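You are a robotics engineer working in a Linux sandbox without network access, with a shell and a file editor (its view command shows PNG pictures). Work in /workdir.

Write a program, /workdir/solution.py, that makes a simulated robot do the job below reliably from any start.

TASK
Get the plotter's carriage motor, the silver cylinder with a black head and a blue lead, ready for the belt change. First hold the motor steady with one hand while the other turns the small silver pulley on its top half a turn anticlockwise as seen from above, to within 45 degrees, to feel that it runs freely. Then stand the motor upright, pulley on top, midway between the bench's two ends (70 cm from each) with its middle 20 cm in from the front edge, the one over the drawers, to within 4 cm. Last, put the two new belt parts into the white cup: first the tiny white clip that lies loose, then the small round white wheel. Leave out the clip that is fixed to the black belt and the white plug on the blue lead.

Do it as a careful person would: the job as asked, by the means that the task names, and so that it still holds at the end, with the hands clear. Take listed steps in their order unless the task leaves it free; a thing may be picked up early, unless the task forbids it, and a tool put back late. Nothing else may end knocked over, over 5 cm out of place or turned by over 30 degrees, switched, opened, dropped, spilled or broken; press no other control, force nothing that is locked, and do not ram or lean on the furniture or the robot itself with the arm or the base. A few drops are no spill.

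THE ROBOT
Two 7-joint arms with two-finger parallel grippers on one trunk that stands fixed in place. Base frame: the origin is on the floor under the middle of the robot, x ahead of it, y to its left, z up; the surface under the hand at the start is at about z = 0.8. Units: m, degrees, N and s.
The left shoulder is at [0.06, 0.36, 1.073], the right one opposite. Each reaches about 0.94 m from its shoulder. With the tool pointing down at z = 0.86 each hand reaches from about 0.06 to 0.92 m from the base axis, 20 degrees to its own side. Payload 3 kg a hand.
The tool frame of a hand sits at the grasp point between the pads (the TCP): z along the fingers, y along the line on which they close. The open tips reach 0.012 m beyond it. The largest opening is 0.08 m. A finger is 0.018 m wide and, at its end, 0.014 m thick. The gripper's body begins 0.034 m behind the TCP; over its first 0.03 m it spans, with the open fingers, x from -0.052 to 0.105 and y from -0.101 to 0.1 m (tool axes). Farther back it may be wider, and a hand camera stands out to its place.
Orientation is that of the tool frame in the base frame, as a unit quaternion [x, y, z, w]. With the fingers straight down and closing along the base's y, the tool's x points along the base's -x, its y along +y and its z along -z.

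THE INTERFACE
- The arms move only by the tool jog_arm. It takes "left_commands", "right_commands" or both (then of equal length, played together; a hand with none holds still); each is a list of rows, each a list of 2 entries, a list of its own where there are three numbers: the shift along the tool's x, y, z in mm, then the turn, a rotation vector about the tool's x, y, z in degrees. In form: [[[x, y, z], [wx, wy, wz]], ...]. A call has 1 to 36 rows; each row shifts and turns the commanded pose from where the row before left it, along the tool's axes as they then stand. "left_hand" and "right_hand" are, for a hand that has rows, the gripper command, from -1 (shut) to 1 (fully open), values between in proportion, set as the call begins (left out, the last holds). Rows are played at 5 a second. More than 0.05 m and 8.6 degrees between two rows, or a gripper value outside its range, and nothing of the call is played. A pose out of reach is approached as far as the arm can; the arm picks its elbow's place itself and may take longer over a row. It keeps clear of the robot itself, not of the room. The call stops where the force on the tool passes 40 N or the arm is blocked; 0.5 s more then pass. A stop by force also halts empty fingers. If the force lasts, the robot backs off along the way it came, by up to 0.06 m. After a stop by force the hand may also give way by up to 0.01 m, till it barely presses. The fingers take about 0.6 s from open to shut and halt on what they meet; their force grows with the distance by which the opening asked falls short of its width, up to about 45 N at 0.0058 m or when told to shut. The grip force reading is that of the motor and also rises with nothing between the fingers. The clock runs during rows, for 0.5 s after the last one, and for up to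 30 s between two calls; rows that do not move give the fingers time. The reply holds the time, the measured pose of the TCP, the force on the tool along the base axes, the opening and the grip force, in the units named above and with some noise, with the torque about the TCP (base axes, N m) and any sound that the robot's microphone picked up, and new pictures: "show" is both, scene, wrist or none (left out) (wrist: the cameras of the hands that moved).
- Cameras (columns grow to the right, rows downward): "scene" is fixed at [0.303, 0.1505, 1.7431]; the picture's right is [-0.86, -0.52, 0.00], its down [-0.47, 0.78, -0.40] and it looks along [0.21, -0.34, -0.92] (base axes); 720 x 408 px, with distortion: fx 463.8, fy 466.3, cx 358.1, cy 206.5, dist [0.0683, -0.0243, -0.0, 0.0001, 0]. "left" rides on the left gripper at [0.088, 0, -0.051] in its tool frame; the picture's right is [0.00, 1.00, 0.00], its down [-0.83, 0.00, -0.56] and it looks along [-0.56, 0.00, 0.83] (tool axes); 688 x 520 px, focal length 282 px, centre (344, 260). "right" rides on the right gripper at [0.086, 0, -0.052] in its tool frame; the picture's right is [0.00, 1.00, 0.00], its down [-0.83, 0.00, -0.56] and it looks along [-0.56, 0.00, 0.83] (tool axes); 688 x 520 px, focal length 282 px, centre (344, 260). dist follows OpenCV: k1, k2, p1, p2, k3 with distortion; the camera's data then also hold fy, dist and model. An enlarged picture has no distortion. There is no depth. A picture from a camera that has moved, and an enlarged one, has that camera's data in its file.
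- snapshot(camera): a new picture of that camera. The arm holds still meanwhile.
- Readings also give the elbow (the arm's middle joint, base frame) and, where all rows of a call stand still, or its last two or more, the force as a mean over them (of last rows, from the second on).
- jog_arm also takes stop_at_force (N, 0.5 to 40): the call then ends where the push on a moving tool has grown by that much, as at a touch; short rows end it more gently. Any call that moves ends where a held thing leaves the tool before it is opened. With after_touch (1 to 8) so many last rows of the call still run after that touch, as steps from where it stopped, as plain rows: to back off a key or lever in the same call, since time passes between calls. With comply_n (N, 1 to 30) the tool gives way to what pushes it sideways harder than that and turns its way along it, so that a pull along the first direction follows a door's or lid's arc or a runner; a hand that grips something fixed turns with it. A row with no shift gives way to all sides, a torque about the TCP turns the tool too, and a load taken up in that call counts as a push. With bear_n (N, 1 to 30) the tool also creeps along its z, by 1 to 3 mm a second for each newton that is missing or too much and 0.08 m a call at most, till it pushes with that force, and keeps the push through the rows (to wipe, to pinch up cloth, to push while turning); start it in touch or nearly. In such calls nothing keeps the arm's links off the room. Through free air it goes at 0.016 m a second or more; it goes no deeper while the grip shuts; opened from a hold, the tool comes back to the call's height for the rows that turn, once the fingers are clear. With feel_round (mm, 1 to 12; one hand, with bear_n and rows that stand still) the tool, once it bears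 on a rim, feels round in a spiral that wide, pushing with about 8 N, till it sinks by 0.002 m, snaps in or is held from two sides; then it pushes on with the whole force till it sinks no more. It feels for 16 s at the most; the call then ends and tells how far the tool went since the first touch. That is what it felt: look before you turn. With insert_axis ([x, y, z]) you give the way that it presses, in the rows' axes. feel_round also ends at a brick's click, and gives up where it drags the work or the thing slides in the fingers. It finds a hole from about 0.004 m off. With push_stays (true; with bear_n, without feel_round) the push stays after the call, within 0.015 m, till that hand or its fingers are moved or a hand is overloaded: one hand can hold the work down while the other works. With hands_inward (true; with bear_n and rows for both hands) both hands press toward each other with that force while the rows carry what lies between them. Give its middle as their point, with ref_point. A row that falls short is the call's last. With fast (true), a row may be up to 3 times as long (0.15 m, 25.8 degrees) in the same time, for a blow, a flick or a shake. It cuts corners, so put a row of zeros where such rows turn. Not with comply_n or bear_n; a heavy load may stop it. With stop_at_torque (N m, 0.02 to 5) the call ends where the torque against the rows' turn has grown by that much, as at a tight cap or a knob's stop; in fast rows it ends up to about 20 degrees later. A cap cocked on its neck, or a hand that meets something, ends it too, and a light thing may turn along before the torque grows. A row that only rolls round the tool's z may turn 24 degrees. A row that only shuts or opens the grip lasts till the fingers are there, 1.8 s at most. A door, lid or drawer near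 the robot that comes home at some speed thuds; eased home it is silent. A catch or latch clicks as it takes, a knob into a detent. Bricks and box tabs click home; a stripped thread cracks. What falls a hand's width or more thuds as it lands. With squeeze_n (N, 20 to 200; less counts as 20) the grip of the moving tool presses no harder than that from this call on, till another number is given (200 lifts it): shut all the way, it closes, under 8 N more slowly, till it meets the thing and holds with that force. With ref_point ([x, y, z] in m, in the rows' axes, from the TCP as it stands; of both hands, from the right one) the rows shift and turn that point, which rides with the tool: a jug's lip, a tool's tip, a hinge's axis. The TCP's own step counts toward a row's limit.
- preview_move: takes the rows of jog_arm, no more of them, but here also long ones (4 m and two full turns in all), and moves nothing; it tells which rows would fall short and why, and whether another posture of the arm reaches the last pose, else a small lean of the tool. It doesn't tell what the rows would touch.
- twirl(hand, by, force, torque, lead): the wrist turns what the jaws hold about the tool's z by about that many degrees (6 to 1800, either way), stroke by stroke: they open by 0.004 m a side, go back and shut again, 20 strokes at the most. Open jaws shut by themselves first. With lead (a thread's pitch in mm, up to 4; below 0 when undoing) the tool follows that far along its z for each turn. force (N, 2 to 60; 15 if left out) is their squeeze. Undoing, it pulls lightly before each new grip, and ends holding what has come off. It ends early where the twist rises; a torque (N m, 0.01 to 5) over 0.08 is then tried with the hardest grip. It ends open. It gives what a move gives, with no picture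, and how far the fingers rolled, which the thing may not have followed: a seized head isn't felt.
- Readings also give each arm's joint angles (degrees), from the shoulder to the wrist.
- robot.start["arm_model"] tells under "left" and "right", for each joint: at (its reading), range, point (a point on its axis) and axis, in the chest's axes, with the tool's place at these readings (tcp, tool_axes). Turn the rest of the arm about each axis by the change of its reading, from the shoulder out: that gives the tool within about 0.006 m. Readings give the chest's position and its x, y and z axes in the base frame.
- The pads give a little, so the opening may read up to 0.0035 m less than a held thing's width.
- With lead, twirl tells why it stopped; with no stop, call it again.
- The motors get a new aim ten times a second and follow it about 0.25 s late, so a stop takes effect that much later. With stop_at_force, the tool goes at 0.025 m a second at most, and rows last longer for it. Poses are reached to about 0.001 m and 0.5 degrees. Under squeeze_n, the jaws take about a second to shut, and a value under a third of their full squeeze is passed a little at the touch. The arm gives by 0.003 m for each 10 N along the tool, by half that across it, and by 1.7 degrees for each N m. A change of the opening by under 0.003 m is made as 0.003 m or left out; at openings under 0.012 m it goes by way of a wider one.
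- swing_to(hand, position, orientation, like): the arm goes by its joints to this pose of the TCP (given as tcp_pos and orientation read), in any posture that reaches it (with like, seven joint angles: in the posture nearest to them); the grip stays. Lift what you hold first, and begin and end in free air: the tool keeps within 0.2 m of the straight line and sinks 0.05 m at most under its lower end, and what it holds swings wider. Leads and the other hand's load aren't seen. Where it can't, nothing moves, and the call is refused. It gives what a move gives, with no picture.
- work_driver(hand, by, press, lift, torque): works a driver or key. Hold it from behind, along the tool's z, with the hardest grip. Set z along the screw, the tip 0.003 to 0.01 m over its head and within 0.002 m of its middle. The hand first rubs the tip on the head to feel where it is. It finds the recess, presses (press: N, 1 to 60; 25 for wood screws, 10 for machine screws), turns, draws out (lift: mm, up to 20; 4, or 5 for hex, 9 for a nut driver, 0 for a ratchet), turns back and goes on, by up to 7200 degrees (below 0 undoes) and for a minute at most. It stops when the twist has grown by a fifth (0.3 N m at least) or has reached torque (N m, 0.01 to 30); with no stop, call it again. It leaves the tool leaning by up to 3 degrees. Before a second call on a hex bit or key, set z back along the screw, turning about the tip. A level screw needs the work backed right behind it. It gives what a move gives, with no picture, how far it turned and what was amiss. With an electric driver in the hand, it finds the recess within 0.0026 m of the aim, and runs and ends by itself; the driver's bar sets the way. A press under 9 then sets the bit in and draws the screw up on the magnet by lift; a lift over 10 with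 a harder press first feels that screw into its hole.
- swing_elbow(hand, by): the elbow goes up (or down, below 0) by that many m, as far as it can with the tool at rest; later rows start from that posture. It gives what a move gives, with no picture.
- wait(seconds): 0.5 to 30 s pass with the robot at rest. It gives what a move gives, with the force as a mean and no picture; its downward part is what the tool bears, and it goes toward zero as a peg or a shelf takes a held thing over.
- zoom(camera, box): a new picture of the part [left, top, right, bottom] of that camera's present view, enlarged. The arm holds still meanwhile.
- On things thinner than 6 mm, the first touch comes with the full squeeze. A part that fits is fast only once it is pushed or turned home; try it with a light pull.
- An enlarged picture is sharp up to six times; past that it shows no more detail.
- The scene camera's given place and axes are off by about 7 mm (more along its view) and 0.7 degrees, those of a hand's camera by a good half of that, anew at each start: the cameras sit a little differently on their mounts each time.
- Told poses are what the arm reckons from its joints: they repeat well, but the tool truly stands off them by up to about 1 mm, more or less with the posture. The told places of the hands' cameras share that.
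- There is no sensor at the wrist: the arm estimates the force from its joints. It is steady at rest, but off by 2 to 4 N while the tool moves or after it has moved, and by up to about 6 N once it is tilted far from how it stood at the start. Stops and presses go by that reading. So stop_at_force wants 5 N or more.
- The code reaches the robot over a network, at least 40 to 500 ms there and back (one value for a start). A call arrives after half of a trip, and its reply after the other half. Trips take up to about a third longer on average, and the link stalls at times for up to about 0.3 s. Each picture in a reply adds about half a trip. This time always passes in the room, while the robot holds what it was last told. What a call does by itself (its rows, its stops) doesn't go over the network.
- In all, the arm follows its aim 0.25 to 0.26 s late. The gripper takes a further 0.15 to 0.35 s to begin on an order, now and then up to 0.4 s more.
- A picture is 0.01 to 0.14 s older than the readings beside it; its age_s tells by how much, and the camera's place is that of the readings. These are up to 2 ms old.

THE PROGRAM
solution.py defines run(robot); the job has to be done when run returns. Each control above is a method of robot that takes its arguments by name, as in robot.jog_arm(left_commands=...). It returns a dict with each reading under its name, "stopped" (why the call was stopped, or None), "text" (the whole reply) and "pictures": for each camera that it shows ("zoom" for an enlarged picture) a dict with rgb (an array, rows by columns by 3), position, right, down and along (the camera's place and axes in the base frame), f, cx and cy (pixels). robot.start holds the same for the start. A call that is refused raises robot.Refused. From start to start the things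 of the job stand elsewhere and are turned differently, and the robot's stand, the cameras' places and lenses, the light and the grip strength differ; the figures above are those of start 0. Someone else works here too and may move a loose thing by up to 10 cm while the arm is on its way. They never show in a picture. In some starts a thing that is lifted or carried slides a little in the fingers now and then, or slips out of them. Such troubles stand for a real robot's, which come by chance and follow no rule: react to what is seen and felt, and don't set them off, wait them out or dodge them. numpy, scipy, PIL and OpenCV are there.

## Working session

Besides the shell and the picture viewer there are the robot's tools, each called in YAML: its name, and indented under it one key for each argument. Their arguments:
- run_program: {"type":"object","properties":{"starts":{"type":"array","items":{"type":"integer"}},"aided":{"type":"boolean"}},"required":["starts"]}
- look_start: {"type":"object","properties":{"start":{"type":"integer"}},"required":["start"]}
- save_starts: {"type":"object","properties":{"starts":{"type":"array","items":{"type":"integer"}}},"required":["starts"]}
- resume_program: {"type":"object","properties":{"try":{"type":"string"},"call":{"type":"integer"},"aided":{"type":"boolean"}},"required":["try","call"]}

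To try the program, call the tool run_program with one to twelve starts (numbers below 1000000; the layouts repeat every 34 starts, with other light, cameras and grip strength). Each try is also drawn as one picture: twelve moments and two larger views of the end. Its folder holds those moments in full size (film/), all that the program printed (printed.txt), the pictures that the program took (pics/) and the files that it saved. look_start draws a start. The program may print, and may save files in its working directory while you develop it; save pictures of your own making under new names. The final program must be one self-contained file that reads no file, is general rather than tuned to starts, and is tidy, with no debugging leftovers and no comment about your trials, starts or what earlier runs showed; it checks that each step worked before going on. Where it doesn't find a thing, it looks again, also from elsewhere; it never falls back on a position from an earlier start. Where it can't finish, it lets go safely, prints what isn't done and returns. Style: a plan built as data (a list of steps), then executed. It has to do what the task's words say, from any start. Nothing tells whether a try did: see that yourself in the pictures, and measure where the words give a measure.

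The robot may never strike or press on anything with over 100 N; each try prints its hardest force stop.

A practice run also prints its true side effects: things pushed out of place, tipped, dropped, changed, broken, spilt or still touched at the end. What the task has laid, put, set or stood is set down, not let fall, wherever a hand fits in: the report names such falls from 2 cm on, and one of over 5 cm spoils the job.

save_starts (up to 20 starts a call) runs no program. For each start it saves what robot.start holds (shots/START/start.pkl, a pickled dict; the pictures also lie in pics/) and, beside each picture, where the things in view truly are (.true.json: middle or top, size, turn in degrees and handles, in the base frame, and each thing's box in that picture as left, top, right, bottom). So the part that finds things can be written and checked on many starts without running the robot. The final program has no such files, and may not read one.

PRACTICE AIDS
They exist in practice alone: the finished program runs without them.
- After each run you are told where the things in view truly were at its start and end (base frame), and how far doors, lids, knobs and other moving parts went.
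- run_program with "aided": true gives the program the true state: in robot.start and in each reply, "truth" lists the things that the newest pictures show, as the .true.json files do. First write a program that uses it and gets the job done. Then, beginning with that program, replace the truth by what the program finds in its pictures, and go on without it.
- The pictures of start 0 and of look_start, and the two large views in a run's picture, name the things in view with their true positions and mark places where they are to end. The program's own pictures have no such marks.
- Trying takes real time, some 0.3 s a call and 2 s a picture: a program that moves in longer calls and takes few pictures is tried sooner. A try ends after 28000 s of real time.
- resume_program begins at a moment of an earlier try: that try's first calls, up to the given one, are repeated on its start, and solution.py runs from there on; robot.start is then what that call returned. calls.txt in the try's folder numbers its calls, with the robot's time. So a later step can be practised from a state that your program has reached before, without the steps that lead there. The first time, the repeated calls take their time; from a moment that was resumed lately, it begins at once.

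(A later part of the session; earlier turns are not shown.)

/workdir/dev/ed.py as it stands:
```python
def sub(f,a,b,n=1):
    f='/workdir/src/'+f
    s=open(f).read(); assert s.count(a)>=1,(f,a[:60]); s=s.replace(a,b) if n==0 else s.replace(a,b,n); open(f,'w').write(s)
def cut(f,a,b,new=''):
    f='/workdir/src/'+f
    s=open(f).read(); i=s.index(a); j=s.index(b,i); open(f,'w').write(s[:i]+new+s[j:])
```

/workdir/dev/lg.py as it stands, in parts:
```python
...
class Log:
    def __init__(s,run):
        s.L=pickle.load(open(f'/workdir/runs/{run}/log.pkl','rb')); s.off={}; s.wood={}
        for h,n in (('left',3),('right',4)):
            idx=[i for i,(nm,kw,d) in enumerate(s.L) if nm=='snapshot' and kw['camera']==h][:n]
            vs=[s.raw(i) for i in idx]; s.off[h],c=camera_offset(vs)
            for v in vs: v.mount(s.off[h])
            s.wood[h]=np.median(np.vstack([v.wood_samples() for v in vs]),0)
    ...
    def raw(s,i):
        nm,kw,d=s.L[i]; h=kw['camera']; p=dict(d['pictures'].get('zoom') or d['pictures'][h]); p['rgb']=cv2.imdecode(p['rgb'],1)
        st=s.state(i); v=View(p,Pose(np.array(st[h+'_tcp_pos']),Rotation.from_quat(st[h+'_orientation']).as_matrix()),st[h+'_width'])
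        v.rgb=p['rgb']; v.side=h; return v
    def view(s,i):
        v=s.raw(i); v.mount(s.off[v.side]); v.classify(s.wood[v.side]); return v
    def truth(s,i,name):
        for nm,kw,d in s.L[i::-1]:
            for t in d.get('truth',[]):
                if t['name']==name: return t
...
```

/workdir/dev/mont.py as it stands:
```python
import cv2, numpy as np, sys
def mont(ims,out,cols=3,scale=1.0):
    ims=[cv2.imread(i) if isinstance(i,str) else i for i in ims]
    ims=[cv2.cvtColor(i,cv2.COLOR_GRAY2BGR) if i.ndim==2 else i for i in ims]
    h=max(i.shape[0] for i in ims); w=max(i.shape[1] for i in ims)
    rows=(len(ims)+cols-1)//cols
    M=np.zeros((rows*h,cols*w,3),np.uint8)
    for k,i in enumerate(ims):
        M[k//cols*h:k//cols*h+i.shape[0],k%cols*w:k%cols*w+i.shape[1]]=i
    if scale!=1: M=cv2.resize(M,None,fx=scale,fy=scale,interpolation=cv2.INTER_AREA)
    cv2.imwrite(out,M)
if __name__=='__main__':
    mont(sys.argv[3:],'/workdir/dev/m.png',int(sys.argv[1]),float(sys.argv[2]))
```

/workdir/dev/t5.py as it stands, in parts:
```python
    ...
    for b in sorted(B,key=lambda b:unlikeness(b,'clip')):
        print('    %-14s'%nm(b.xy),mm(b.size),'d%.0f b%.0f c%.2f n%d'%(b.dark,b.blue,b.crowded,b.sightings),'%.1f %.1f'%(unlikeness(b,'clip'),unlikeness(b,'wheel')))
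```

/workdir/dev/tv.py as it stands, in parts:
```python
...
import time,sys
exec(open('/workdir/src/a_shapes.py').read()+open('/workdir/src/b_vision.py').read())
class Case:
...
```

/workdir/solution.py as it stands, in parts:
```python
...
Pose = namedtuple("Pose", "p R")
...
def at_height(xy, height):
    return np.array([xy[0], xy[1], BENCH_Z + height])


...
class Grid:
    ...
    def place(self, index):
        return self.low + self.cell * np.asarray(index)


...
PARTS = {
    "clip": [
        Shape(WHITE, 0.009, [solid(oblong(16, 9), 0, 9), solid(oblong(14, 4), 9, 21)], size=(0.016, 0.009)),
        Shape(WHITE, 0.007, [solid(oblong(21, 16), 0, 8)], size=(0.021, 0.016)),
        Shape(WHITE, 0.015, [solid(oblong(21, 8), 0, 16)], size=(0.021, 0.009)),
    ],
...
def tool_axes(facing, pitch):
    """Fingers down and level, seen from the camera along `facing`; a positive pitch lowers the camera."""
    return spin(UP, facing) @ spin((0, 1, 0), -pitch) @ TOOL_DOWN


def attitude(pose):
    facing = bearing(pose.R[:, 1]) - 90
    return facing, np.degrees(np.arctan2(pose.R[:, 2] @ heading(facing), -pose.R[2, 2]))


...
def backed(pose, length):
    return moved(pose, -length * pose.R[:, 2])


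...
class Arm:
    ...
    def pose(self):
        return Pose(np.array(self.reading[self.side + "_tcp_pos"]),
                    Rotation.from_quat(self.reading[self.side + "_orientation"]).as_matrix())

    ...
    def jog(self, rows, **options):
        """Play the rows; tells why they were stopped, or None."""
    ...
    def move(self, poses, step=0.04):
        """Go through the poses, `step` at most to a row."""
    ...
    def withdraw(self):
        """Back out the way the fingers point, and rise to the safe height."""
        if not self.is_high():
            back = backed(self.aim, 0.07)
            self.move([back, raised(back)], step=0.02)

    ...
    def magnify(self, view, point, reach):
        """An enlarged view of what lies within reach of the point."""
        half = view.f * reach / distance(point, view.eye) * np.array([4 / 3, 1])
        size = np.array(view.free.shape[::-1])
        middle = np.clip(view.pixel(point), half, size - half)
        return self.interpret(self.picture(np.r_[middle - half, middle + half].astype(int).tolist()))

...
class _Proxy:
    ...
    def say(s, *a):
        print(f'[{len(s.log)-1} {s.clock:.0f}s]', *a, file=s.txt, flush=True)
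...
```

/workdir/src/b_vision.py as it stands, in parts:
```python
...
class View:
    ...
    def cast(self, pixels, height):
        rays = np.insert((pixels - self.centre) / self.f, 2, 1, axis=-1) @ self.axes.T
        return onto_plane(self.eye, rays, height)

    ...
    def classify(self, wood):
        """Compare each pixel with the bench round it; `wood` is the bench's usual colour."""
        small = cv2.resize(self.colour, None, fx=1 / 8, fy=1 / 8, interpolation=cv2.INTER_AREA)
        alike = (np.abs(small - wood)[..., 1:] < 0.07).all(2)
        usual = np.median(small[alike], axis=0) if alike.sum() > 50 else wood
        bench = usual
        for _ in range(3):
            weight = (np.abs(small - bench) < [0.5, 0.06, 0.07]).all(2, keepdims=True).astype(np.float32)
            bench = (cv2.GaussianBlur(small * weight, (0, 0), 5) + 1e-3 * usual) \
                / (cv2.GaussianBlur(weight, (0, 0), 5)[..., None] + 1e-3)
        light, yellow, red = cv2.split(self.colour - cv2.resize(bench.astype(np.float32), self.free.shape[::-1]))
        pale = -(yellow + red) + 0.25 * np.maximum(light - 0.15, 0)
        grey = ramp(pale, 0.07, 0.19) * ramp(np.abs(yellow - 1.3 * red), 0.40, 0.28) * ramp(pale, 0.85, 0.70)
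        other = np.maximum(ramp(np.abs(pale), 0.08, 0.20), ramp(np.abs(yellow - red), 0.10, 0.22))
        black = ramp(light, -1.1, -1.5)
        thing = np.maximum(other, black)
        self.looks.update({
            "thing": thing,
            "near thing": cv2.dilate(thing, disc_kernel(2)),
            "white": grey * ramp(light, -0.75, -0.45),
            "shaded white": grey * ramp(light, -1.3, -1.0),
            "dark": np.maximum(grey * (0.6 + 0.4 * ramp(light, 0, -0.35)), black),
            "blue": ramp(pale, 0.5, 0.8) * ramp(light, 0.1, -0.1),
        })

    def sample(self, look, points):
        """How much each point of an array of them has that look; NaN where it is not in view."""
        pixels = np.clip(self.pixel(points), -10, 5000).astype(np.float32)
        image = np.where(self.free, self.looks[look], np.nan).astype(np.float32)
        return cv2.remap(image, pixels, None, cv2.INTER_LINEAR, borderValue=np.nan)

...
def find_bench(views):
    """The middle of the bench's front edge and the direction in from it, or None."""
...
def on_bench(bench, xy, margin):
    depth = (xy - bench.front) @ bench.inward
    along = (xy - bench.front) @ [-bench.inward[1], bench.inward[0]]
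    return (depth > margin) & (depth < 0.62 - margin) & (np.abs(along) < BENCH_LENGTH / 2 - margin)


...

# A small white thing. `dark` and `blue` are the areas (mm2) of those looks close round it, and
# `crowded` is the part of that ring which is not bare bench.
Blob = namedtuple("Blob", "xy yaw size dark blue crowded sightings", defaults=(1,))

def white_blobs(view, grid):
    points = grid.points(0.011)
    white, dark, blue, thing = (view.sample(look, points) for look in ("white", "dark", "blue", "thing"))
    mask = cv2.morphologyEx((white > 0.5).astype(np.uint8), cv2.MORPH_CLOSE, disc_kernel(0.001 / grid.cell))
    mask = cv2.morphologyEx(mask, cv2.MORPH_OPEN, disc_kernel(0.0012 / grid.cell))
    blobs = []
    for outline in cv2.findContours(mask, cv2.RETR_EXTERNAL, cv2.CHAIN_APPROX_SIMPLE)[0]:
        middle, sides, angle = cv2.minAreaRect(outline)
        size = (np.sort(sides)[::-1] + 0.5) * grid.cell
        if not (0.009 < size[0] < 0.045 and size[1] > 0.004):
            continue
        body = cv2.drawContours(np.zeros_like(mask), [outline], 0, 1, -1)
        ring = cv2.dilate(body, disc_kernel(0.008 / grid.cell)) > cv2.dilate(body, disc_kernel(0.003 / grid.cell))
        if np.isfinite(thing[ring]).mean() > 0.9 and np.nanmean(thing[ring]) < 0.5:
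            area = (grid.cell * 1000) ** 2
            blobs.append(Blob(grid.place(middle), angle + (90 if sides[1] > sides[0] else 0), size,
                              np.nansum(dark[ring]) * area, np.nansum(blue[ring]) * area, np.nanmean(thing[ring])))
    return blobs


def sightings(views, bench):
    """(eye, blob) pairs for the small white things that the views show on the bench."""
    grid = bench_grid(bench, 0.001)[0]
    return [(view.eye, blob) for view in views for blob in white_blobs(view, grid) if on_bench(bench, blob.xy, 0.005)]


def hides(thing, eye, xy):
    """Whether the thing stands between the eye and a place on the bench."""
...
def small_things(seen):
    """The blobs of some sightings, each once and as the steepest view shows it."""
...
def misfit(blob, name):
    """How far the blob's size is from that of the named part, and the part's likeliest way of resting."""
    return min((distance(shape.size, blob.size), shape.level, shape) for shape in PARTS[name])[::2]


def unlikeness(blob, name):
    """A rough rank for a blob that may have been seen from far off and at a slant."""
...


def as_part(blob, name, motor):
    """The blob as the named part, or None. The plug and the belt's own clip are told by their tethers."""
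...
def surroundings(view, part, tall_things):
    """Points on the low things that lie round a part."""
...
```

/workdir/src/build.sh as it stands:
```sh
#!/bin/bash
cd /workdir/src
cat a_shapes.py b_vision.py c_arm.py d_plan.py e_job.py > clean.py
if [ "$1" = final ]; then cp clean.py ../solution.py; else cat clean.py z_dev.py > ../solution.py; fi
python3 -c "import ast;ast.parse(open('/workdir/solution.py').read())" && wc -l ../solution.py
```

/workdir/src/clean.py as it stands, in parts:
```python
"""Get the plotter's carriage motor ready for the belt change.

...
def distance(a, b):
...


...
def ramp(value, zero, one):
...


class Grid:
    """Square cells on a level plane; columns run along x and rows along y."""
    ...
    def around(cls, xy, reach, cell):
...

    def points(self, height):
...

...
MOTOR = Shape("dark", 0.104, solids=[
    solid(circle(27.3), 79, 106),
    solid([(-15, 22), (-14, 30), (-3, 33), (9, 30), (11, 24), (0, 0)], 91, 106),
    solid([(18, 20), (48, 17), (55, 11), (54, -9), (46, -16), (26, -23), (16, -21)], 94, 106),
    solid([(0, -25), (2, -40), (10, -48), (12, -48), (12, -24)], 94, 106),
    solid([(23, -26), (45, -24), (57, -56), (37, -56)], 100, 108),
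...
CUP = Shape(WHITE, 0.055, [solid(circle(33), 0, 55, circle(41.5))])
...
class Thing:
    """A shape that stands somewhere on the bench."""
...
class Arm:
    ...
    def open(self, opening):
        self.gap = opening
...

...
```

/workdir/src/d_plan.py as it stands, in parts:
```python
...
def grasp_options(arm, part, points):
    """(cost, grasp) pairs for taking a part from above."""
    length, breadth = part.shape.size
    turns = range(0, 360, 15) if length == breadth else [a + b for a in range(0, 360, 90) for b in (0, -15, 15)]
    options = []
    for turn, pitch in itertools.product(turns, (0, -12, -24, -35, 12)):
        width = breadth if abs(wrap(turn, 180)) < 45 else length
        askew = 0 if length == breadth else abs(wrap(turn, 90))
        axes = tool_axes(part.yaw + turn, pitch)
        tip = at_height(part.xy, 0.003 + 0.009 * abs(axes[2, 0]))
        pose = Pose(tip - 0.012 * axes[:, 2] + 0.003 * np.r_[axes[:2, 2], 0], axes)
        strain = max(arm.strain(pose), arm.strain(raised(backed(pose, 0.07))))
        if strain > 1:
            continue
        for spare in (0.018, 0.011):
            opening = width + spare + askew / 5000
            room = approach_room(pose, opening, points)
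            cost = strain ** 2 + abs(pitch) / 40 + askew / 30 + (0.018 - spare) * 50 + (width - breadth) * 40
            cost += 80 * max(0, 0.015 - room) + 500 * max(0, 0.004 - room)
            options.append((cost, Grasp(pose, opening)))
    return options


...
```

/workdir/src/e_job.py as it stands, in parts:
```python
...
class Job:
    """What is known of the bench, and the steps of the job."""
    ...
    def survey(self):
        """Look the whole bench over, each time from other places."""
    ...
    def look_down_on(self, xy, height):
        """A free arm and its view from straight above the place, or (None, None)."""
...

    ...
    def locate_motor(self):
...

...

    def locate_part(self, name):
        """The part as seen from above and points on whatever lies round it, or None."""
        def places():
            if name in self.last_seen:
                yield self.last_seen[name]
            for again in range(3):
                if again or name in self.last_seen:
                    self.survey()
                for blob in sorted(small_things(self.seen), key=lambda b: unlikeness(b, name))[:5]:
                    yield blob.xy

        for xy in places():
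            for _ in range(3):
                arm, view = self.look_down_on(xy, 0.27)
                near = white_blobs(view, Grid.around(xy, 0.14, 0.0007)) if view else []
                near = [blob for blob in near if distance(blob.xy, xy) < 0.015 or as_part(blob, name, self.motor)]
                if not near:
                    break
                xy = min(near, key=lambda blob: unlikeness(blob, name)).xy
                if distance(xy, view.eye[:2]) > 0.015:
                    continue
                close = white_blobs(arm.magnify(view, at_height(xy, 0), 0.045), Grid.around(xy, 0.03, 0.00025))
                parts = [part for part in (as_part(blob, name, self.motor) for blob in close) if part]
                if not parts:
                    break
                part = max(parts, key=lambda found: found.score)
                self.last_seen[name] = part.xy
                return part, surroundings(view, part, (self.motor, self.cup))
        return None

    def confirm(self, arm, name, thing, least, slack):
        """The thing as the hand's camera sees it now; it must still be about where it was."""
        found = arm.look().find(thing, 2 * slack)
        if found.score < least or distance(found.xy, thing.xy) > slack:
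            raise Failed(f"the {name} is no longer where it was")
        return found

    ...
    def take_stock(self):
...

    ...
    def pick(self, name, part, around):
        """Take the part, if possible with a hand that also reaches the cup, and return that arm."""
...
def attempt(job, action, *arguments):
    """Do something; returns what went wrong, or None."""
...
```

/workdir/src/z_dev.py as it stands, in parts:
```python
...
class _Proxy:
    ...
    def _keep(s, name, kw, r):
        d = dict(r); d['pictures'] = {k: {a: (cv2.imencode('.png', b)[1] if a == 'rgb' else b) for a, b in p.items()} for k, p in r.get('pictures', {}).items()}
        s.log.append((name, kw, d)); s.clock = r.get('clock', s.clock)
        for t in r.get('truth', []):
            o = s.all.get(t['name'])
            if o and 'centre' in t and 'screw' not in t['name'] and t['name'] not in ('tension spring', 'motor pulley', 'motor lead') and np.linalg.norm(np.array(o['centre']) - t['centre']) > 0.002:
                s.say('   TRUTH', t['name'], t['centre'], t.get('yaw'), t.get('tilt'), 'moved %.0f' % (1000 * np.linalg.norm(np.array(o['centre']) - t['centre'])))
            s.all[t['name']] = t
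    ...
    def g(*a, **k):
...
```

View /workdir/dev/m.png

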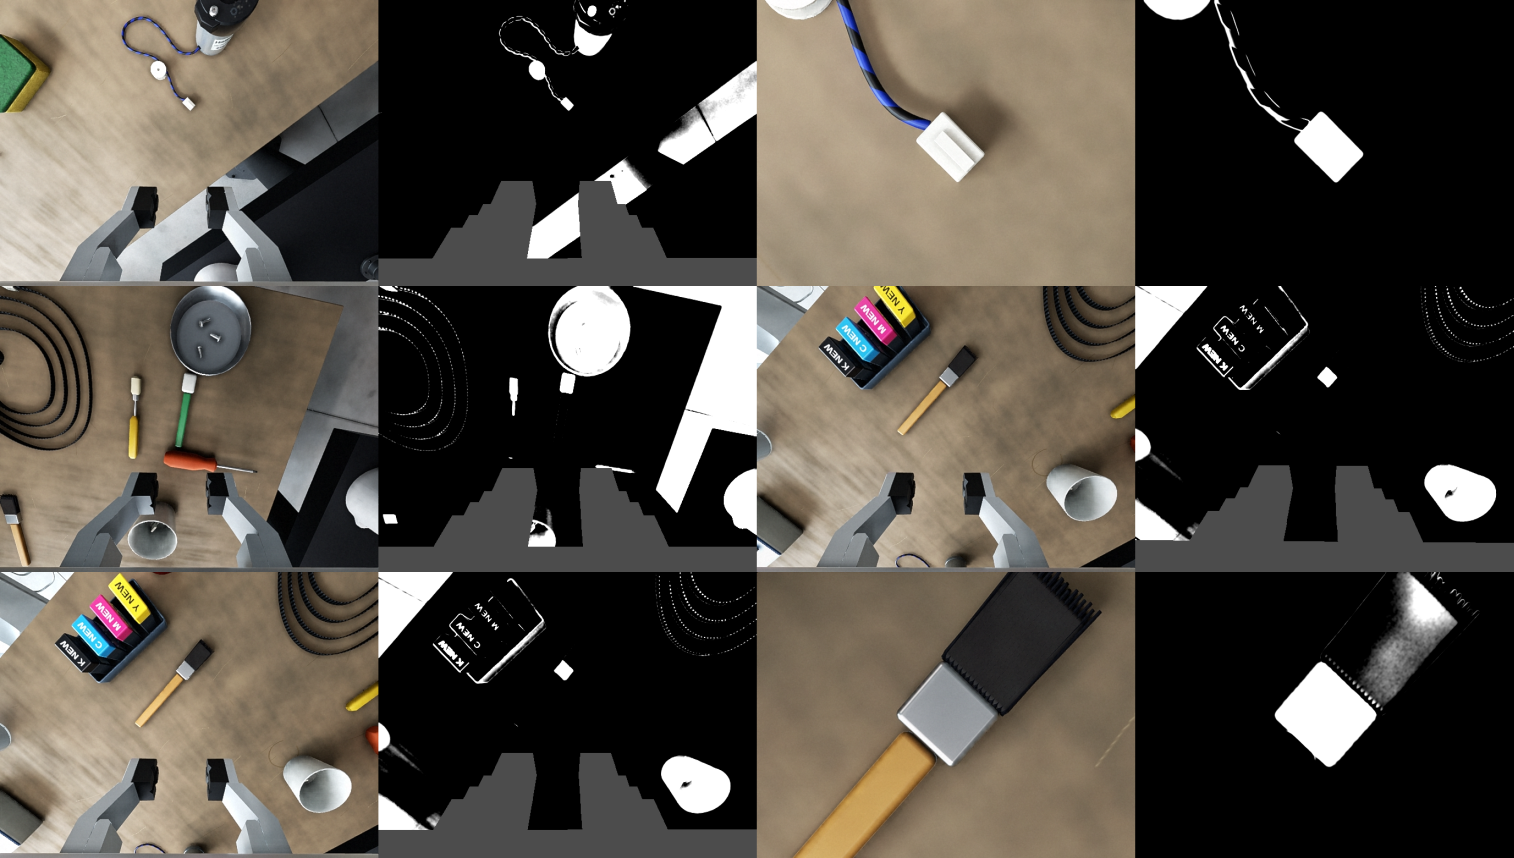

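```bash
cd /workdir/dev; cat > q6.py <<'E'
# brightness stats of blobs in top views
from lg import *
import lg,glob
src=open('/workdir/src/b_vision.py').read().replace('"thing": thing,','"thing": thing, "rel": light, "grey": grey,')
exec(src,lg.__dict__); white_blobs=lg.white_blobs
for run in sorted(glob.glob('/workdir/runs/010_*'))+['/workdir/runs/008_start16','/workdir/runs/008_start20']:
    name=os.path.basename(run); g=Log(name); seen=set()
    for i,(nm,kw,d) in enumerate(g.L):
        if nm!='zoom': continue
        v=g.view(i); c=v.cast(v.centre,0.011)
        if v.eye[2]<1.06 or v.eye[2]>1.072: continue
        for b in white_blobs(v,Grid.around(c,0.03,0.00025)):
            T={t['name']:t for t in d['truth']}
            k=min((t for t in T.values() if 'centre' in t),key=lambda t:distance(t['centre'][:2],b.xy))['name']
            key=(k,tuple(b.xy.round(2)))
            if key in seen: continue
            seen.add(key)
            gr=Grid.around(b.xy,0.004,0.0005); r=v.sample('rel',gr.points(0.011))
            print(name[4:],i,'%-18s'%k[:18],(b.size*1000).round(1),'d%.0f b%.0f c%.2f'%(b.dark,b.blue,b.crowded),np.nanpercentile(r,[10,50,90]).round(2))
E
python3 q6.py | sort -k3,5 | cut -c1-110
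```

```text
start24 109 rinsing cup        [11.1  4.6] d12 b0 c0.24 [-0.18  1.24  1.38]
start24 132 rinsing cup        [15.1  6.1] d14 b0 c0.23 [-0.11  1.3   1.41]
start24 109 rinsing cup        [15.4  7.9] d16 b0 c0.38 [-0.06  1.52  1.58]
start24 136 rinsing cup        [21.4  8.9] d17 b0 c0.28 [0.45 1.56 1.6 ]
start14 128 rinsing cup        [28.1 23.6] d0 b0 c0.00 [0.04 0.16 0.52]
start29 109 rinsing cup        [31.1 16.6] d0 b0 c0.00 [0.2  1.32 1.4 ]
start29 29 rinsing cup        [37.1 22.1] d0 b0 c0.00 [1.2  1.32 1.42]
start6 136 rinsing cup        [44.6 10.4] d0 b0 c0.00 [-0.31 -0.15  0.43]
start23 136 spare belt clip    [33.4 13.6] d0 b0 c0.00 [-0.12  0.01  0.53]
start23 169 spare belt clip    [28.4 16.4] d0 b0 c0.00 [-0.04  0.09  0.66]
start23 188 spare belt clip    [26.9 18.4] d0 b0 c0.00 [0.03 0.19 0.54]
start29 139 spare belt clip    [34.9 18.9] d0 b0 c0.00 [-0.01  0.12  0.49]
start9 132 spare belt clip    [38.1 21.6] d20 b0 c0.23 [1.46 1.55 1.6 ]
start24 159 spare idler pulley [12.4  5.6] d12 b0 c0.25 [-0.16  1.22  1.37]
```

```bash
cd /workdir/dev; sed -i 's/if v.eye\[2\]<1.06 or v.eye\[2\]>1.072: continue/if v.eye[2]>1.09 or v.f<1400: continue/' q6.py; python3 q6.py | sort -k3,5 | cut -c1-110
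```

```text
(no output)
```

```bash
cd /workdir/dev; python3 - <<'E'
from lg import *
g=Log('010_start23')
for i,(nm,kw,d) in enumerate(g.L[:160]):
    if nm=='zoom': p=d['pictures']['zoom']; print(i,kw['box'],p['f'],p['position'],g.raw(i).rgb.shape)
E
```

```text
29 [255, 118, 423, 244] 1156.3 [ 0.5651 -0.2655  1.0763] (520, 688, 3)
47 [267, 128, 401, 228] 1449.7 [ 0.6338 -0.0095  1.1078] (520, 688, 3)
71 [268, 121, 404, 223] 1428.4 [ 0.6333 -0.0111  1.105 ] (520, 688, 3)
109 [255, 117, 423, 244] 1156.1 [ 0.5654 -0.2648  1.0759] (520, 688, 3)
113 [272, 136, 400, 232] 1517.6 [ 0.7657 -0.1067  1.0718] (520, 688, 3)
132 [257, 118, 425, 244] 1156.3 [ 0.5658 -0.2662  1.076 ] (520, 688, 3)
136 [252, 118, 420, 244] 1156.3 [ 0.5623 -0.2632  1.0758] (520, 688, 3)
140 [277, 139, 407, 236] 1494.3 [0.4882 0.119  1.0692] (520, 688, 3)
150 [273, 131, 401, 227] 1517.6 [ 0.8476 -0.2116  1.071 ] (520, 688, 3)
```

```bash
cd /workdir/dev; sed -i 's/v.cast(v.centre,0.011)/v.cast(np.array([344.,260]),0.011)/' q6.py; python3 q6.py | sort -k3,5 | cut -c1-110
```

```text
start16 250 dusting brush      [23.  21.3] d126 b0 c0.33 [0.52 0.54 0.56]
start23 192 dusting brush      [23.5 23. ] d130 b0 c0.33 [0.4  0.43 0.47]
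start23 150 dusting brush      [23.6 23.1] d129 b0 c0.33 [0.42 0.45 0.49]
start16 500 foam swab          [29.6 19.9] d61 b34 c0.26 [0.81 0.99 1.16]
start16 234 motor lead plug    [18.2 12.2] d11 b7 c0.04 [0.48 0.51 0.55]
start23 140 motor lead plug    [18.4 12.3] d12 b4 c0.04 [0.55 0.65 0.78]
start16 496 new belt clip      [17.1  9.4] d17 b0 c0.05 [0.57 1.36 1.46]
start12 113 spare belt clip    [16.2  9.3] d0 b0 c0.02 [-0.23  0.66  0.75]
start14 113 spare belt clip    [16.3  9.5] d0 b0 c0.00 [0.44 0.63 0.76]
start14 161 spare belt clip    [21.8  9.8] d0 b0 c0.00 [-0.08  0.63  0.71]
start16 113 spare belt clip    [16.   9.2] d0 b0 c0.00 [0.14 0.48 0.62]
start16 121 spare belt clip    [16.   9.3] d0 b0 c0.00 [0.16 0.48 0.61]
start2 113 spare belt clip    [15.9  9. ] d0 b0 c0.00 [-0.6   0.57  0.67]
start20 113 spare belt clip    [16.3  9.3] d0 b0 c0.00 [-0.61  0.66  0.76]
start20 339 spare belt clip    [16.3  9.3] d0 b0 c0.00 [-0.61  0.67  0.78]
start23 113 spare belt clip    [15.9  9.3] d0 b0 c0.00 [-0.1   0.51  0.66]
start24 113 spare belt clip    [16.2  9.3] d0 b0 c0.00 [0.14 0.88 1.  ]
start29 113 spare belt clip    [16.   9.3] d0 b0 c0.00 [-0.07  0.73  0.9 ]
start5 113 spare belt clip    [16.2  9.4] d0 b0 c0.00 [0.32 0.45 0.63]
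start6 113 spare belt clip    [16.   9.2] d0 b0 c0.01 [0.4  0.55 0.7 ]
start8 125 spare belt clip    [16.2  9.4] d0 b0 c0.00 [-0.17  0.55  0.68]
start9 113 spare belt clip    [16.   9.1] d1 b0 c0.01 [0.08 0.54 0.67]
start12 142 spare idler pulley [23.4 23.1] d0 b0 c0.00 [0.34 0.42 0.6 ]
start14 190 spare idler pulley [23.4 23.1] d0 b0 c0.00 [0.44 0.53 0.7 ]
start16 142 spare idler pulley [23.6 23.5] d0 b0 c0.00 [0.41 0.48 0.64]
start16 153 spare idler pulley [23.6 23.4] d0 b0 c0.00 [0.38 0.46 0.61]
start16 182 spare idler pulley [23.5 23.5] d0 b0 c0.00 [0.36 0.46 0.62]
start16 445 spare idler pulley [23.6 23.4] d0 b0 c0.00 [0.41 0.49 0.61]
start2 143 spare idler pulley [23.6 23.4] d0 b0 c0.00 [0.57 0.7  0.83]
start20 142 spare idler pulley [23.4 23.1] d0 b0 c0.00 [0.53 0.65 0.83]
start20 191 spare idler pulley [23.6 23.4] d0 b0 c0.00 [0.52 0.66 0.84]
start20 374 spare idler pulley [23.5 23.3] d0 b0 c0.00 [0.52 0.64 0.82]
start20 405 spare idler pulley [23.6 23.4] d0 b0 c0.00 [0.57 0.74 0.84]
start24 140 spare idler pulley [23.4 23.4] d0 b0 c0.00 [0.47 0.64 0.8 ]
start29 150 spare idler pulley [23.5 23.5] d11 b13 c0.04 [0.48 0.73 0.93]
start5 140 spare idler pulley [23.8 23.6] d0 b0 c0.00 [0.41 0.64 0.79]
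start6 142 spare idler pulley [23.4 23.1] d0 b0 c0.00 [0.4  0.46 0.59]
start8 152 spare idler pulley [23.6 23.4] d0 b0 c0.00 [0.41 0.5  0.7 ]
start9 140 spare idler pulley [23.6 23.4] d0 b0 c0.00 [0.46 0.53 0.64]
```

```bash
cd /workdir/dev; cat > q7.py <<'E'
# variants of the white mask: survey ranks and wide-view sizes
from lg import *
import lg,glob,collections
src=open('/workdir/src/b_vision.py').read().replace('"thing": thing,','"thing": thing, "rel": light, "grey": grey,')
exec(src,lg.__dict__)
VAR={'now':lambda L:L['grey']*ramp(L['rel'],-0.75,-0.45),'-.3':lambda L:L['grey']*ramp(L['rel'],-0.45,-0.15),'-.1':lambda L:L['grey']*ramp(L['rel'],-0.25,0.05),'+.05':lambda L:L['grey']*ramp(L['rel'],-0.1,0.2)}
N={'clip':'spare belt clip','wheel':'spare idler pulley'}
res=collections.defaultdict(list)
for run in sorted(glob.glob('/workdir/runs/010_*'))+[f'/workdir/runs/008_start{s}' for s in(18,23,5,24)]:
    name=os.path.basename(run); g=Log(name)
    snaps=[i for i,(nm,kw,d) in enumerate(g.L) if nm=='snapshot']
    sv=[i for i in snaps if g.L[i][2]['pictures'][g.L[i][1]['camera']]['position'][2]>1.135][7:14]
    vs=[g.view(i) for i in sv]; b=lg.find_bench(vs) or lg.find_bench([g.view(i) for i in snaps[:7]])
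    tr={k:np.array(g.truth(sv[-1],n)['centre'][:2]) for k,n in N.items()}
    m=g.truth(sv[-1],'carriage motor'); mot=Thing(MOTOR,np.array(g.truth(sv[-1],'motor pulley')['centre'][:2]),m['yaw']+90); cup=Thing(CUP,np.array(g.truth(sv[-1],'rinsing cup')['centre'][:2]))
    out=[]
    for vn,f in VAR.items():
        for v in vs: v.looks['white']=f(v.looks)
        seen=[(e,x) for e,x in lg.sightings(vs,b) if not hides(mot,e,x.xy) and not hides(cup,e,x.xy)]
        B=lg.small_things(seen); s=f'{vn} n{len(B)}'
        for k in N:
            o=sorted(B,key=lambda x:lg.unlikeness(x,k)); r=[j for j,x in enumerate(o) if distance(x.xy,tr[k])<0.015]
            s+=f' {k[0]}{r[0] if r else "-"}'+(f'x{o[r[0]].sightings}' if r else '  ')
        out.append(s)
    print(name,*out,sep=' | ',flush=True)
E
python3 q7.py
```

```text
010_start12 | now n11 c0x3 w0x2 | -.3 n9 c0x3 w0x2 | -.1 n8 c0x3 w0x2 | +.05 n8 c0x3 w0x2
010_start14 | now n16 c-   w0x3 | -.3 n10 c-   w0x3 | -.1 n7 c-   w0x3 | +.05 n7 c-   w0x3
010_start16 | now n11 c0x4 w0x3 | -.3 n8 c0x4 w0x3 | -.1 n8 c0x4 w0x3 | +.05 n8 c0x4 w0x3
010_start2 | now n15 c0x3 w0x2 | -.3 n10 c1x3 w0x2 | -.1 n9 c1x3 w0x2 | +.05 n10 c1x3 w0x2
010_start20 | now n11 c-   w-   | -.3 n9 c-   w-   | -.1 n8 c-   w-   | +.05 n7 c-   w-  
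010_start23 | now n9 c0x3 w-   | -.3 n11 c0x3 w1x4 | -.1 n8 c0x3 w0x3 | +.05 n6 c0x3 w0x3
010_start24 | now n12 c0x4 w1x3 | -.3 n12 c0x3 w0x4 | -.1 n8 c1x3 w0x4 | +.05 n7 c1x3 w0x4
010_start29 | now n10 c0x4 w2x2 | -.3 n7 c0x4 w0x4 | -.1 n8 c0x4 w0x4 | +.05 n7 c0x4 w0x4
010_start5 | now n15 c0x5 w0x3 | -.3 n10 c0x5 w0x3 | -.1 n10 c0x5 w0x4 | +.05 n7 c0x6 w0x4
010_start6 | now n16 c0x2 w0x2 | -.3 n9 c0x2 w0x2 | -.1 n8 c0x2 w0x2 | +.05 n9 c0x2 w0x2
010_start8 | now n13 c0x6 w0x4 | -.3 n11 c0x6 w0x4 | -.1 n9 c0x6 w0x4 | +.05 n9 c0x6 w0x4
010_start9 | now n12 c0x3 w1x3 | -.3 n9 c0x3 w0x4 | -.1 n10 c0x3 w0x4 | +.05 n7 c1x3 w0x4
008_start18 | now n8 c0x6 w0x3 | -.3 n7 c0x5 w1x3 | -.1 n8 c0x5 w1x3 | +.05 n9 c0x5 w1x3
008_start23 | now n10 c0x3 w2x1 | -.3 n9 c0x3 w0x4 | -.1 n7 c0x3 w0x4 | +.05 n5 c0x3 w0x4
008_start5 | now n14 c0x6 w0x4 | -.3 n14 c0x6 w0x4 | -.1 n8 c0x6 w0x5 | +.05 n8 c0x7 w0x5
008_start24 | now n14 c0x4 w1x3 | -.3 n8 c0x3 w0x4 | -.1 n9 c1x3 w0x4 | +.05 n7 c0x3 w0x4
```

```bash
cd /workdir/dev; grep -v -E "preview| open " ../runs/010_start14/log.txt | cut -c1-190 | sed -n '/set_down _ left/,/pick _ wheel/p' | head -50; grep -v -E "preview| open " ../runs/010_start20/log.txt | cut -c1-250 | sed -n '/locate_part _ wheel/,/pick _ wheel/p' | head -30
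```

```text
[77 151s] set_down _ left [0.5344 0.0246 0.855 ] -> None 
[78 156s] swing left P(0.350,0.550,1.150,f0,p0) (10.0000,-18.0000,7.8000,128.7000,2.6000,69.2000,16.5000) -> None at P(0.350,0.550,1.150,f0,p-0) w 0.0797 F [1.4, 1.3, -1.0]
[81 160s] find _ T(0.5352,0.0219,353,s0.54) 0.1300 <72> -> T(0.5362,0.0219,352,s0.80) 
[81 160s] locate _ motor _ T(0.5352,0.0219,353,s0.54) <72> -> (T(0.5362,0.0219,352,s0.80),right,_) 
[108 205s] find _ T(0.7370,-0.1790,0,s0.89) 0.1300 (0) -> T(0.7370,-0.1790,0,s0.89) 
[108 205s] locate _ cup _ T(0.7370,-0.1790,0,s0.89) -> (T(0.7370,-0.1790,0,s0.89),right,_) 
[109 205s] locate_cup _ -> None area 0 at None
[113 208s] as_part ([ 0.5731 -0.0827],98.1301,[0.0164 0.0095],0.0000,0.0000,0.0000,1) clip T(0.5362,0.0219,352,s0.80) -> T(0.5731,-0.0827,98,s0.94) 
[113 208s] locate_part _ clip -> (T(0.5731,-0.0827,98,s0.94),[]) 
[118 225s] find _ T(0.5731,-0.0827,98,s0.94) 0.0180 -> T(0.5751,-0.0812,98,s0.65) 
[119 229s] creep right P(0.574,-0.084,0.817,f-262,p12) -> False at P(0.574,-0.084,0.817,f-262,p12) w 0.0274 F [0.1, 0.1, 0.9]
[120 232s] shut right 25 -> 0.0080 at P(0.574,-0.084,0.817,f-262,p12) w 0.0080 F [0.0, 0.2, 0.9]
[120 232s] pick _ clip T(0.5731,-0.0827,98,s0.94) [] -> right 
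[122 236s]    TRUTH spare belt clip [0.606, -0.208, 0.812] -170.0 102 moved 128
[122 236s] STOP stopped in row 7 (right hand): the held thing left the tool; the commanded pose is now the measured one
[122 236s] carry RAISED Failed('stopped in row 7 (right hand): the held thing left the tool; the commanded pose is now the measured one')
[122 236s] carry_to RAISED Failed('stopped in row 7 (right hand): the held thing left the tool; the commanded pose is now the measured one')
[123 238s]    TRUTH spare belt clip [0.609, -0.223, 0.808] -172.0 90 moved 16
[124 240s] let_go _ -> None 
[127 243s] find _ T(0.7370,-0.1790,0,s0.89) 0.1300 (0) -> T(0.7390,-0.1790,0,s0.88) 
[127 243s] locate _ cup _ T(0.7370,-0.1790,0,s0.89) -> (T(0.7390,-0.1790,0,s0.88),right,_) 
[128 243s] locate_cup _ -> None area 0 at None
[131 247s] as_part ([ 0.6111 -0.2195],90.0000,[0.0276 0.0122],0.0000,0.0000,0.0053,1) clip T(0.5362,0.0219,352,s0.80) -> None 
[157 282s] survey _ -> None bench [0.342 0.016] blobs [0.538 0.267]x5 [ 0.61  -0.223]x3 [0.637 0.103]x2 [0.514 0.165]x4 [0.579 0.077]x2 [0.605 0.074]x4 [0.561 0.071]x2 [ 0.546 -0.525]x1 [ 0.
[161 290s] as_part ([ 0.6084 -0.2228],98.1301,[0.0218 0.0098],0.0000,0.0000,0.0001,1) clip T(0.5362,0.0219,352,s0.80) -> T(0.6084,-0.2228,98,s0.88) 
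[161 290s] locate_part _ clip -> (T(0.6084,-0.2228,98,s0.88),[]) 
[166 300s] find _ T(0.6084,-0.2228,98,s0.88) 0.0180 -> T(0.6094,-0.2228,98,s0.60) 
[167 304s] creep right P(0.609,-0.223,0.815,f8,p0) -> False at P(0.607,-0.223,0.816,f8,p-0) w 0.0394 F [0.8, 0.0, 1.7]
[168 307s] shut right 25 -> 0.0202 at P(0.607,-0.223,0.816,f8,p-0) w 0.0202 F [0.9, 0.0, 1.7]
[168 307s] pick _ clip T(0.6084,-0.2228,98,s0.88) [] -> right 
[170 313s]    TRUTH spare belt clip [0.748, -0.18, 0.878] 179.0 90 moved 161
[170 313s] carry _ right [11 P(0.609,-0.223,0.885,f8,p-0)..P(0.745,-0.179,0.885,f0,p8)] -> None top 0.885 w 0.0202 at P(0.745,-0.180,0.885,f-0,p8)
[170 313s] carry_to _ right [8 P(0.751,-0.179,0.846,f0,p8)..P(0.748,-0.187,0.846,f-40,p8)] <16919> -> P(0.751,-0.179,0.846,f0,p8) 
[171 313s] find _ T(0.7390,-0.1790,0,s0.88) 0.1200 -> T(0.7370,-0.1800,0,s0.72) 
[172 316s]    TRUTH spare belt clip [0.752, -0.18, 0.839] 179.0 90 moved 39
[172 316s] creep right P(0.749,-0.180,0.846,f0,p8) -> False at P(0.748,-0.181,0.846,f-0,p8) w 0.0202 F [0.5, -0.5, 2.7]
[173 318s]    TRUTH spare belt clip [0.755, -0.179, 0.812] 169.0 90 moved 27
[179 328s] find _ T(0.7390,-0.1790,0,s0.88) 0.1300 (0) -> T(0.7370,-0.1790,0,s0.89) 
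[179 328s] locate _ cup _ T(0.7390,-0.1790,0,s0.88) -> (T(0.7370,-0.1790,0,s0.89),right,_) 
[180 328s] locate_cup _ -> None area 238 at [ 0.018 -0.001]
[183 331s] find _ T(0.7370,-0.1790,0,s0.89) 0.1300 (0) -> T(0.7370,-0.1790,0,s0.89) 
[183 331s] locate _ cup _ T(0.7370,-0.1790,0,s0.89) -> (T(0.7370,-0.1790,0,s0.89),right,_) 
[184 331s] locate_cup _ -> None area 229 at [ 0.019 -0.001]
[189 341s] as_part ([0.5068 0.1664],172.8750,[0.0208 0.0169],17.3496,9.9065,0.0648,1) wheel T(0.5362,0.0219,352,s0.80) -> None 
[190 341s] as_part ([0.5373 0.2668],90.0000,[0.0234 0.0231],0.0000,0.0000,0.0000,1) wheel T(0.5362,0.0219,352,s0.80) -> T(0.5373,0.2668,90,s0.89) 
[190 341s] locate_part _ wheel -> (T(0.5373,0.2668,90,s0.89),[]) 
[197 359s] find _ T(0.5373,0.2668,90,s0.89) 0.0180 -> T(0.5378,0.2698,90,s0.83) 
[198 364s] creep right P(0.537,0.267,0.817,f60,p12) -> False at P(0.537,0.267,0.816,f60,p12) w 0.0423 F [-1.4, -0.1, 1.2]
[199 367s]    TRUTH spare idler pulley [0.538, 0.268, 0.807] 132.0 0 moved 2
[199 367s] shut right 25 -> 0.0148 at P(0.537,0.267,0.816,f60,p12) w 0.0148 F [-1.6, -0.1, 1.2]
[142 259s] locate_part _ wheel -> (T(0.6118,0.2411,45,s0.91),[]) 
[148 277s]    TRUTH spare idler pulley [0.584, 0.184, 0.807] -143.0 0 moved 64
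[149 277s]    TRUTH spare idler pulley [0.581, 0.176, 0.807] -142.0 0 moved 9
[149 277s] find _ T(0.6118,0.2411,45,s0.91) 0.0180 -> T(0.6098,0.2176,45,s0.00) 
[149 277s] pick RAISED Failed('the wheel is no longer where it was')
[152 284s] let_go _ -> None 
[155 289s] find _ T(0.6273,-0.2886,0,s0.93) 0.1300 (0) -> T(0.6323,-0.2876,0,s0.85) 
[155 289s] locate _ cup _ T(0.6273,-0.2886,0,s0.93) -> (T(0.6323,-0.2876,0,s0.85),right,_) 
[156 289s] locate_cup _ -> None area 273 at [-0.01   0.002]
[161 298s] as_part ([0.5842 0.1753],63.4350,[0.0282 0.0241],0.0000,0.0000,0.0000,1) wheel T(0.5856,-0.0315,17,s0.80) -> None 
[185 329s] survey _ -> None bench [ 0.3923 -0.0346] blobs [0.598 0.027]x1 [0.543 0.063]x1 [0.497 0.043]x4 [0.61  0.096]x2 [0.582 0.177]x4 [ 0.598 -0.578]x1 [ 0.893 -0.261]x2 [0.561 0.084]x1 [0.603 0.114]x2 [0.625 0.074]x1
[191 342s] as_part ([0.5825 0.1741],45.0000,[0.0236 0.0233],0.0000,0.0000,0.0000,1) wheel T(0.5856,-0.0315,17,s0.80) -> T(0.5825,0.1741,45,s0.92) 
[191 342s] locate_part _ wheel -> (T(0.5825,0.1741,45,s0.92),[]) 
[198 359s] find _ T(0.5825,0.1741,45,s0.92) 0.0180 -> T(0.5825,0.1766,45,s0.81) 
[199 363s] creep right P(0.582,0.174,0.817,f60,p12) -> False at P(0.584,0.174,0.817,f60,p12) w 0.0420 F [-3.2, -1.5, 1.3]
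[200 367s]    TRUTH spare idler pulley [0.583, 0.174, 0.807] -142.0 0 moved 3
[200 367s] shut right 25 -> 0.0148 at P(0.583,0.174,0.817,f60,p12) w 0.0148 F [-3.5, -2.0, 1.1]
[200 367s] pick _ wheel T(0.5825,0.1741,45,s0.92) [] -> right 
```

```bash
cd /workdir/dev; PYTHONPATH=. python3 - <<'E'
from ed import *
f='b_vision.py'
sub(f,'"white": grey * ramp(light, -0.75, -0.45),','"white": grey * ramp(light, -0.25, 0.05),')
sub(f,'''# A small white thing. `dark` and `blue` are the areas (mm2) of those looks close round it, and
# `crowded` is the part of that ring which is not bare bench.
Blob = namedtuple("Blob", "xy yaw size dark blue crowded sightings", defaults=(1,))''','''# A small white thing, which fills the part `fill` of the oblong round it. `dark` and `blue` are the areas (mm2)
# of those looks in a ring close round it, and `crowded` is the part of that ring which is not bare bench.
Blob = namedtuple("Blob", "xy yaw size fill dark blue crowded sightings", defaults=(1,))''')
sub(f,'''            area = (grid.cell * 1000) ** 2
            blobs.append(Blob(grid.place(middle), angle + (90 if sides[1] > sides[0] else 0), size,
''','''            area, fill = (grid.cell * 1000) ** 2, cv2.contourArea(cv2.convexHull(outline)) / np.prod(sides)
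            blobs.append(Blob(grid.place(middle), angle + (90 if sides[1] > sides[0] else 0), size, fill,
''')
f='e_job.py'
cut(f,'    def locate_part','    def confirm','''    def locate_part(self, name):
        """The part as seen from above and points on whatever lies round it, or None."""
        for again in range(3):
            if again:
                self.survey()
            places = [blob.xy for blob in sorted(small_things(self.seen), key=lambda b: unlikeness(b, name))[:5]]
            if name in self.last_seen and not again:
                places = [self.last_seen[name]]
            ruled_out = []
            for xy in places:
                found = self.search_round(xy, name, ruled_out)
                if found:
                    self.last_seen[name] = found[0].xy
                    return found
        return None

    def search_round(self, xy, name, ruled_out):
        """Look closely at the small white things near a place; those that are not the part are ruled out."""
        for _ in range(5):
            arm, view = self.look_down_on(xy, 0.27)
            blobs = [blob for blob in (white_blobs(view, Grid.around(xy, 0.16, 0.0007)) if view else [])
                     if misfit(blob, name)[0] < 0.008 and all(distance(blob.xy, other) > 0.012 for other in ruled_out)]
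            if not blobs:
                break
            xy = min(blobs, key=lambda blob: unlikeness(blob, name)).xy
            if distance(xy, view.eye[:2]) < 0.015:
                close = white_blobs(arm.magnify(view, at_height(xy, 0), 0.045), Grid.around(xy, 0.03, 0.00025))
                parts = [part for part in (as_part(blob, name, self.motor) for blob in close) if part]
                if parts:
                    part = max(parts, key=lambda found: found.score)
                    return part, surroundings(view, part, (self.motor, self.cup))
                ruled_out.append(xy)
        return None

''')
sub('d_plan.py','(width - breadth) * 40','(width - breadth) * 80')
E
cat > x2.py <<'E'

# experiment: zoom on every small white thing, then stage drops
def _exp(robot):
    job = Job(robot); job.take_stock(); job.locate_motor()
    rng = np.random.default_rng(int(robot.start['left_tcp_pos'][0] * 1e6))
    T = robot.all
    spots = [b.xy for b in small_things(job.seen)]
    for n, t in list(T.items()):
        if n in ('new belt clip', 'felt oiler', 'foam swab', 'dusting brush', 'star screwdriver'): spots.append(np.array(t['centre'][:2]))
    done = []
    for xy in spots:
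        arm, view = job.look_down_on(xy, 0.27)
        if not view: continue
        for b in white_blobs(view, Grid.around(xy, 0.16, 0.0007)):
            if not on_bench(job.bench, b.xy, 0.005) or any(distance(b.xy, o) < 0.015 for o in done) or min(misfit(b, n)[0] for n in PARTS) > 0.008: continue
            done.append(b.xy)
            arm, v = job.look_down_on(b.xy, 0.27)
            if v: arm.magnify(v, at_height(b.xy, 0), 0.045)
    robot.say('STAGE')
    for name in ('clip', 'wheel'):
        for k in range(3):
            try:
                found = job.locate_part(name)
                if not found: print(name, 'not found'); break
                arm = job.pick(name, *found)
                a = arm.aim; up = backed(a, 0.06)
                home = np.array([job.bench.front[0] + 0.13, -0.25 if name == 'clip' else 0.22]) - up.p[:2]
                tilt = Pose(up.p + np.r_[0.3 * home, 0.02], tool_axes(attitude(a)[0], rng.choice([-35, 0, 25])))
                arm.move([up, tilt], step=0.02)
                job.last_seen[name] = arm.pose.p[:2]; del job.loads[arm]
                arm.jog([[[0, 12, 0], [0, 0, 0]]] * 4, **{arm.side + '_hand': 0}); arm.gap = 0.04; arm.withdraw()
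            except Failed as e:
                print(name, e); attempt(job, Job.let_go)
        job.locate_part(name)
_run = _exp
E
../src/build.sh; cat x2.py >> ../solution.py
```

```text
1454 ../solution.py
```

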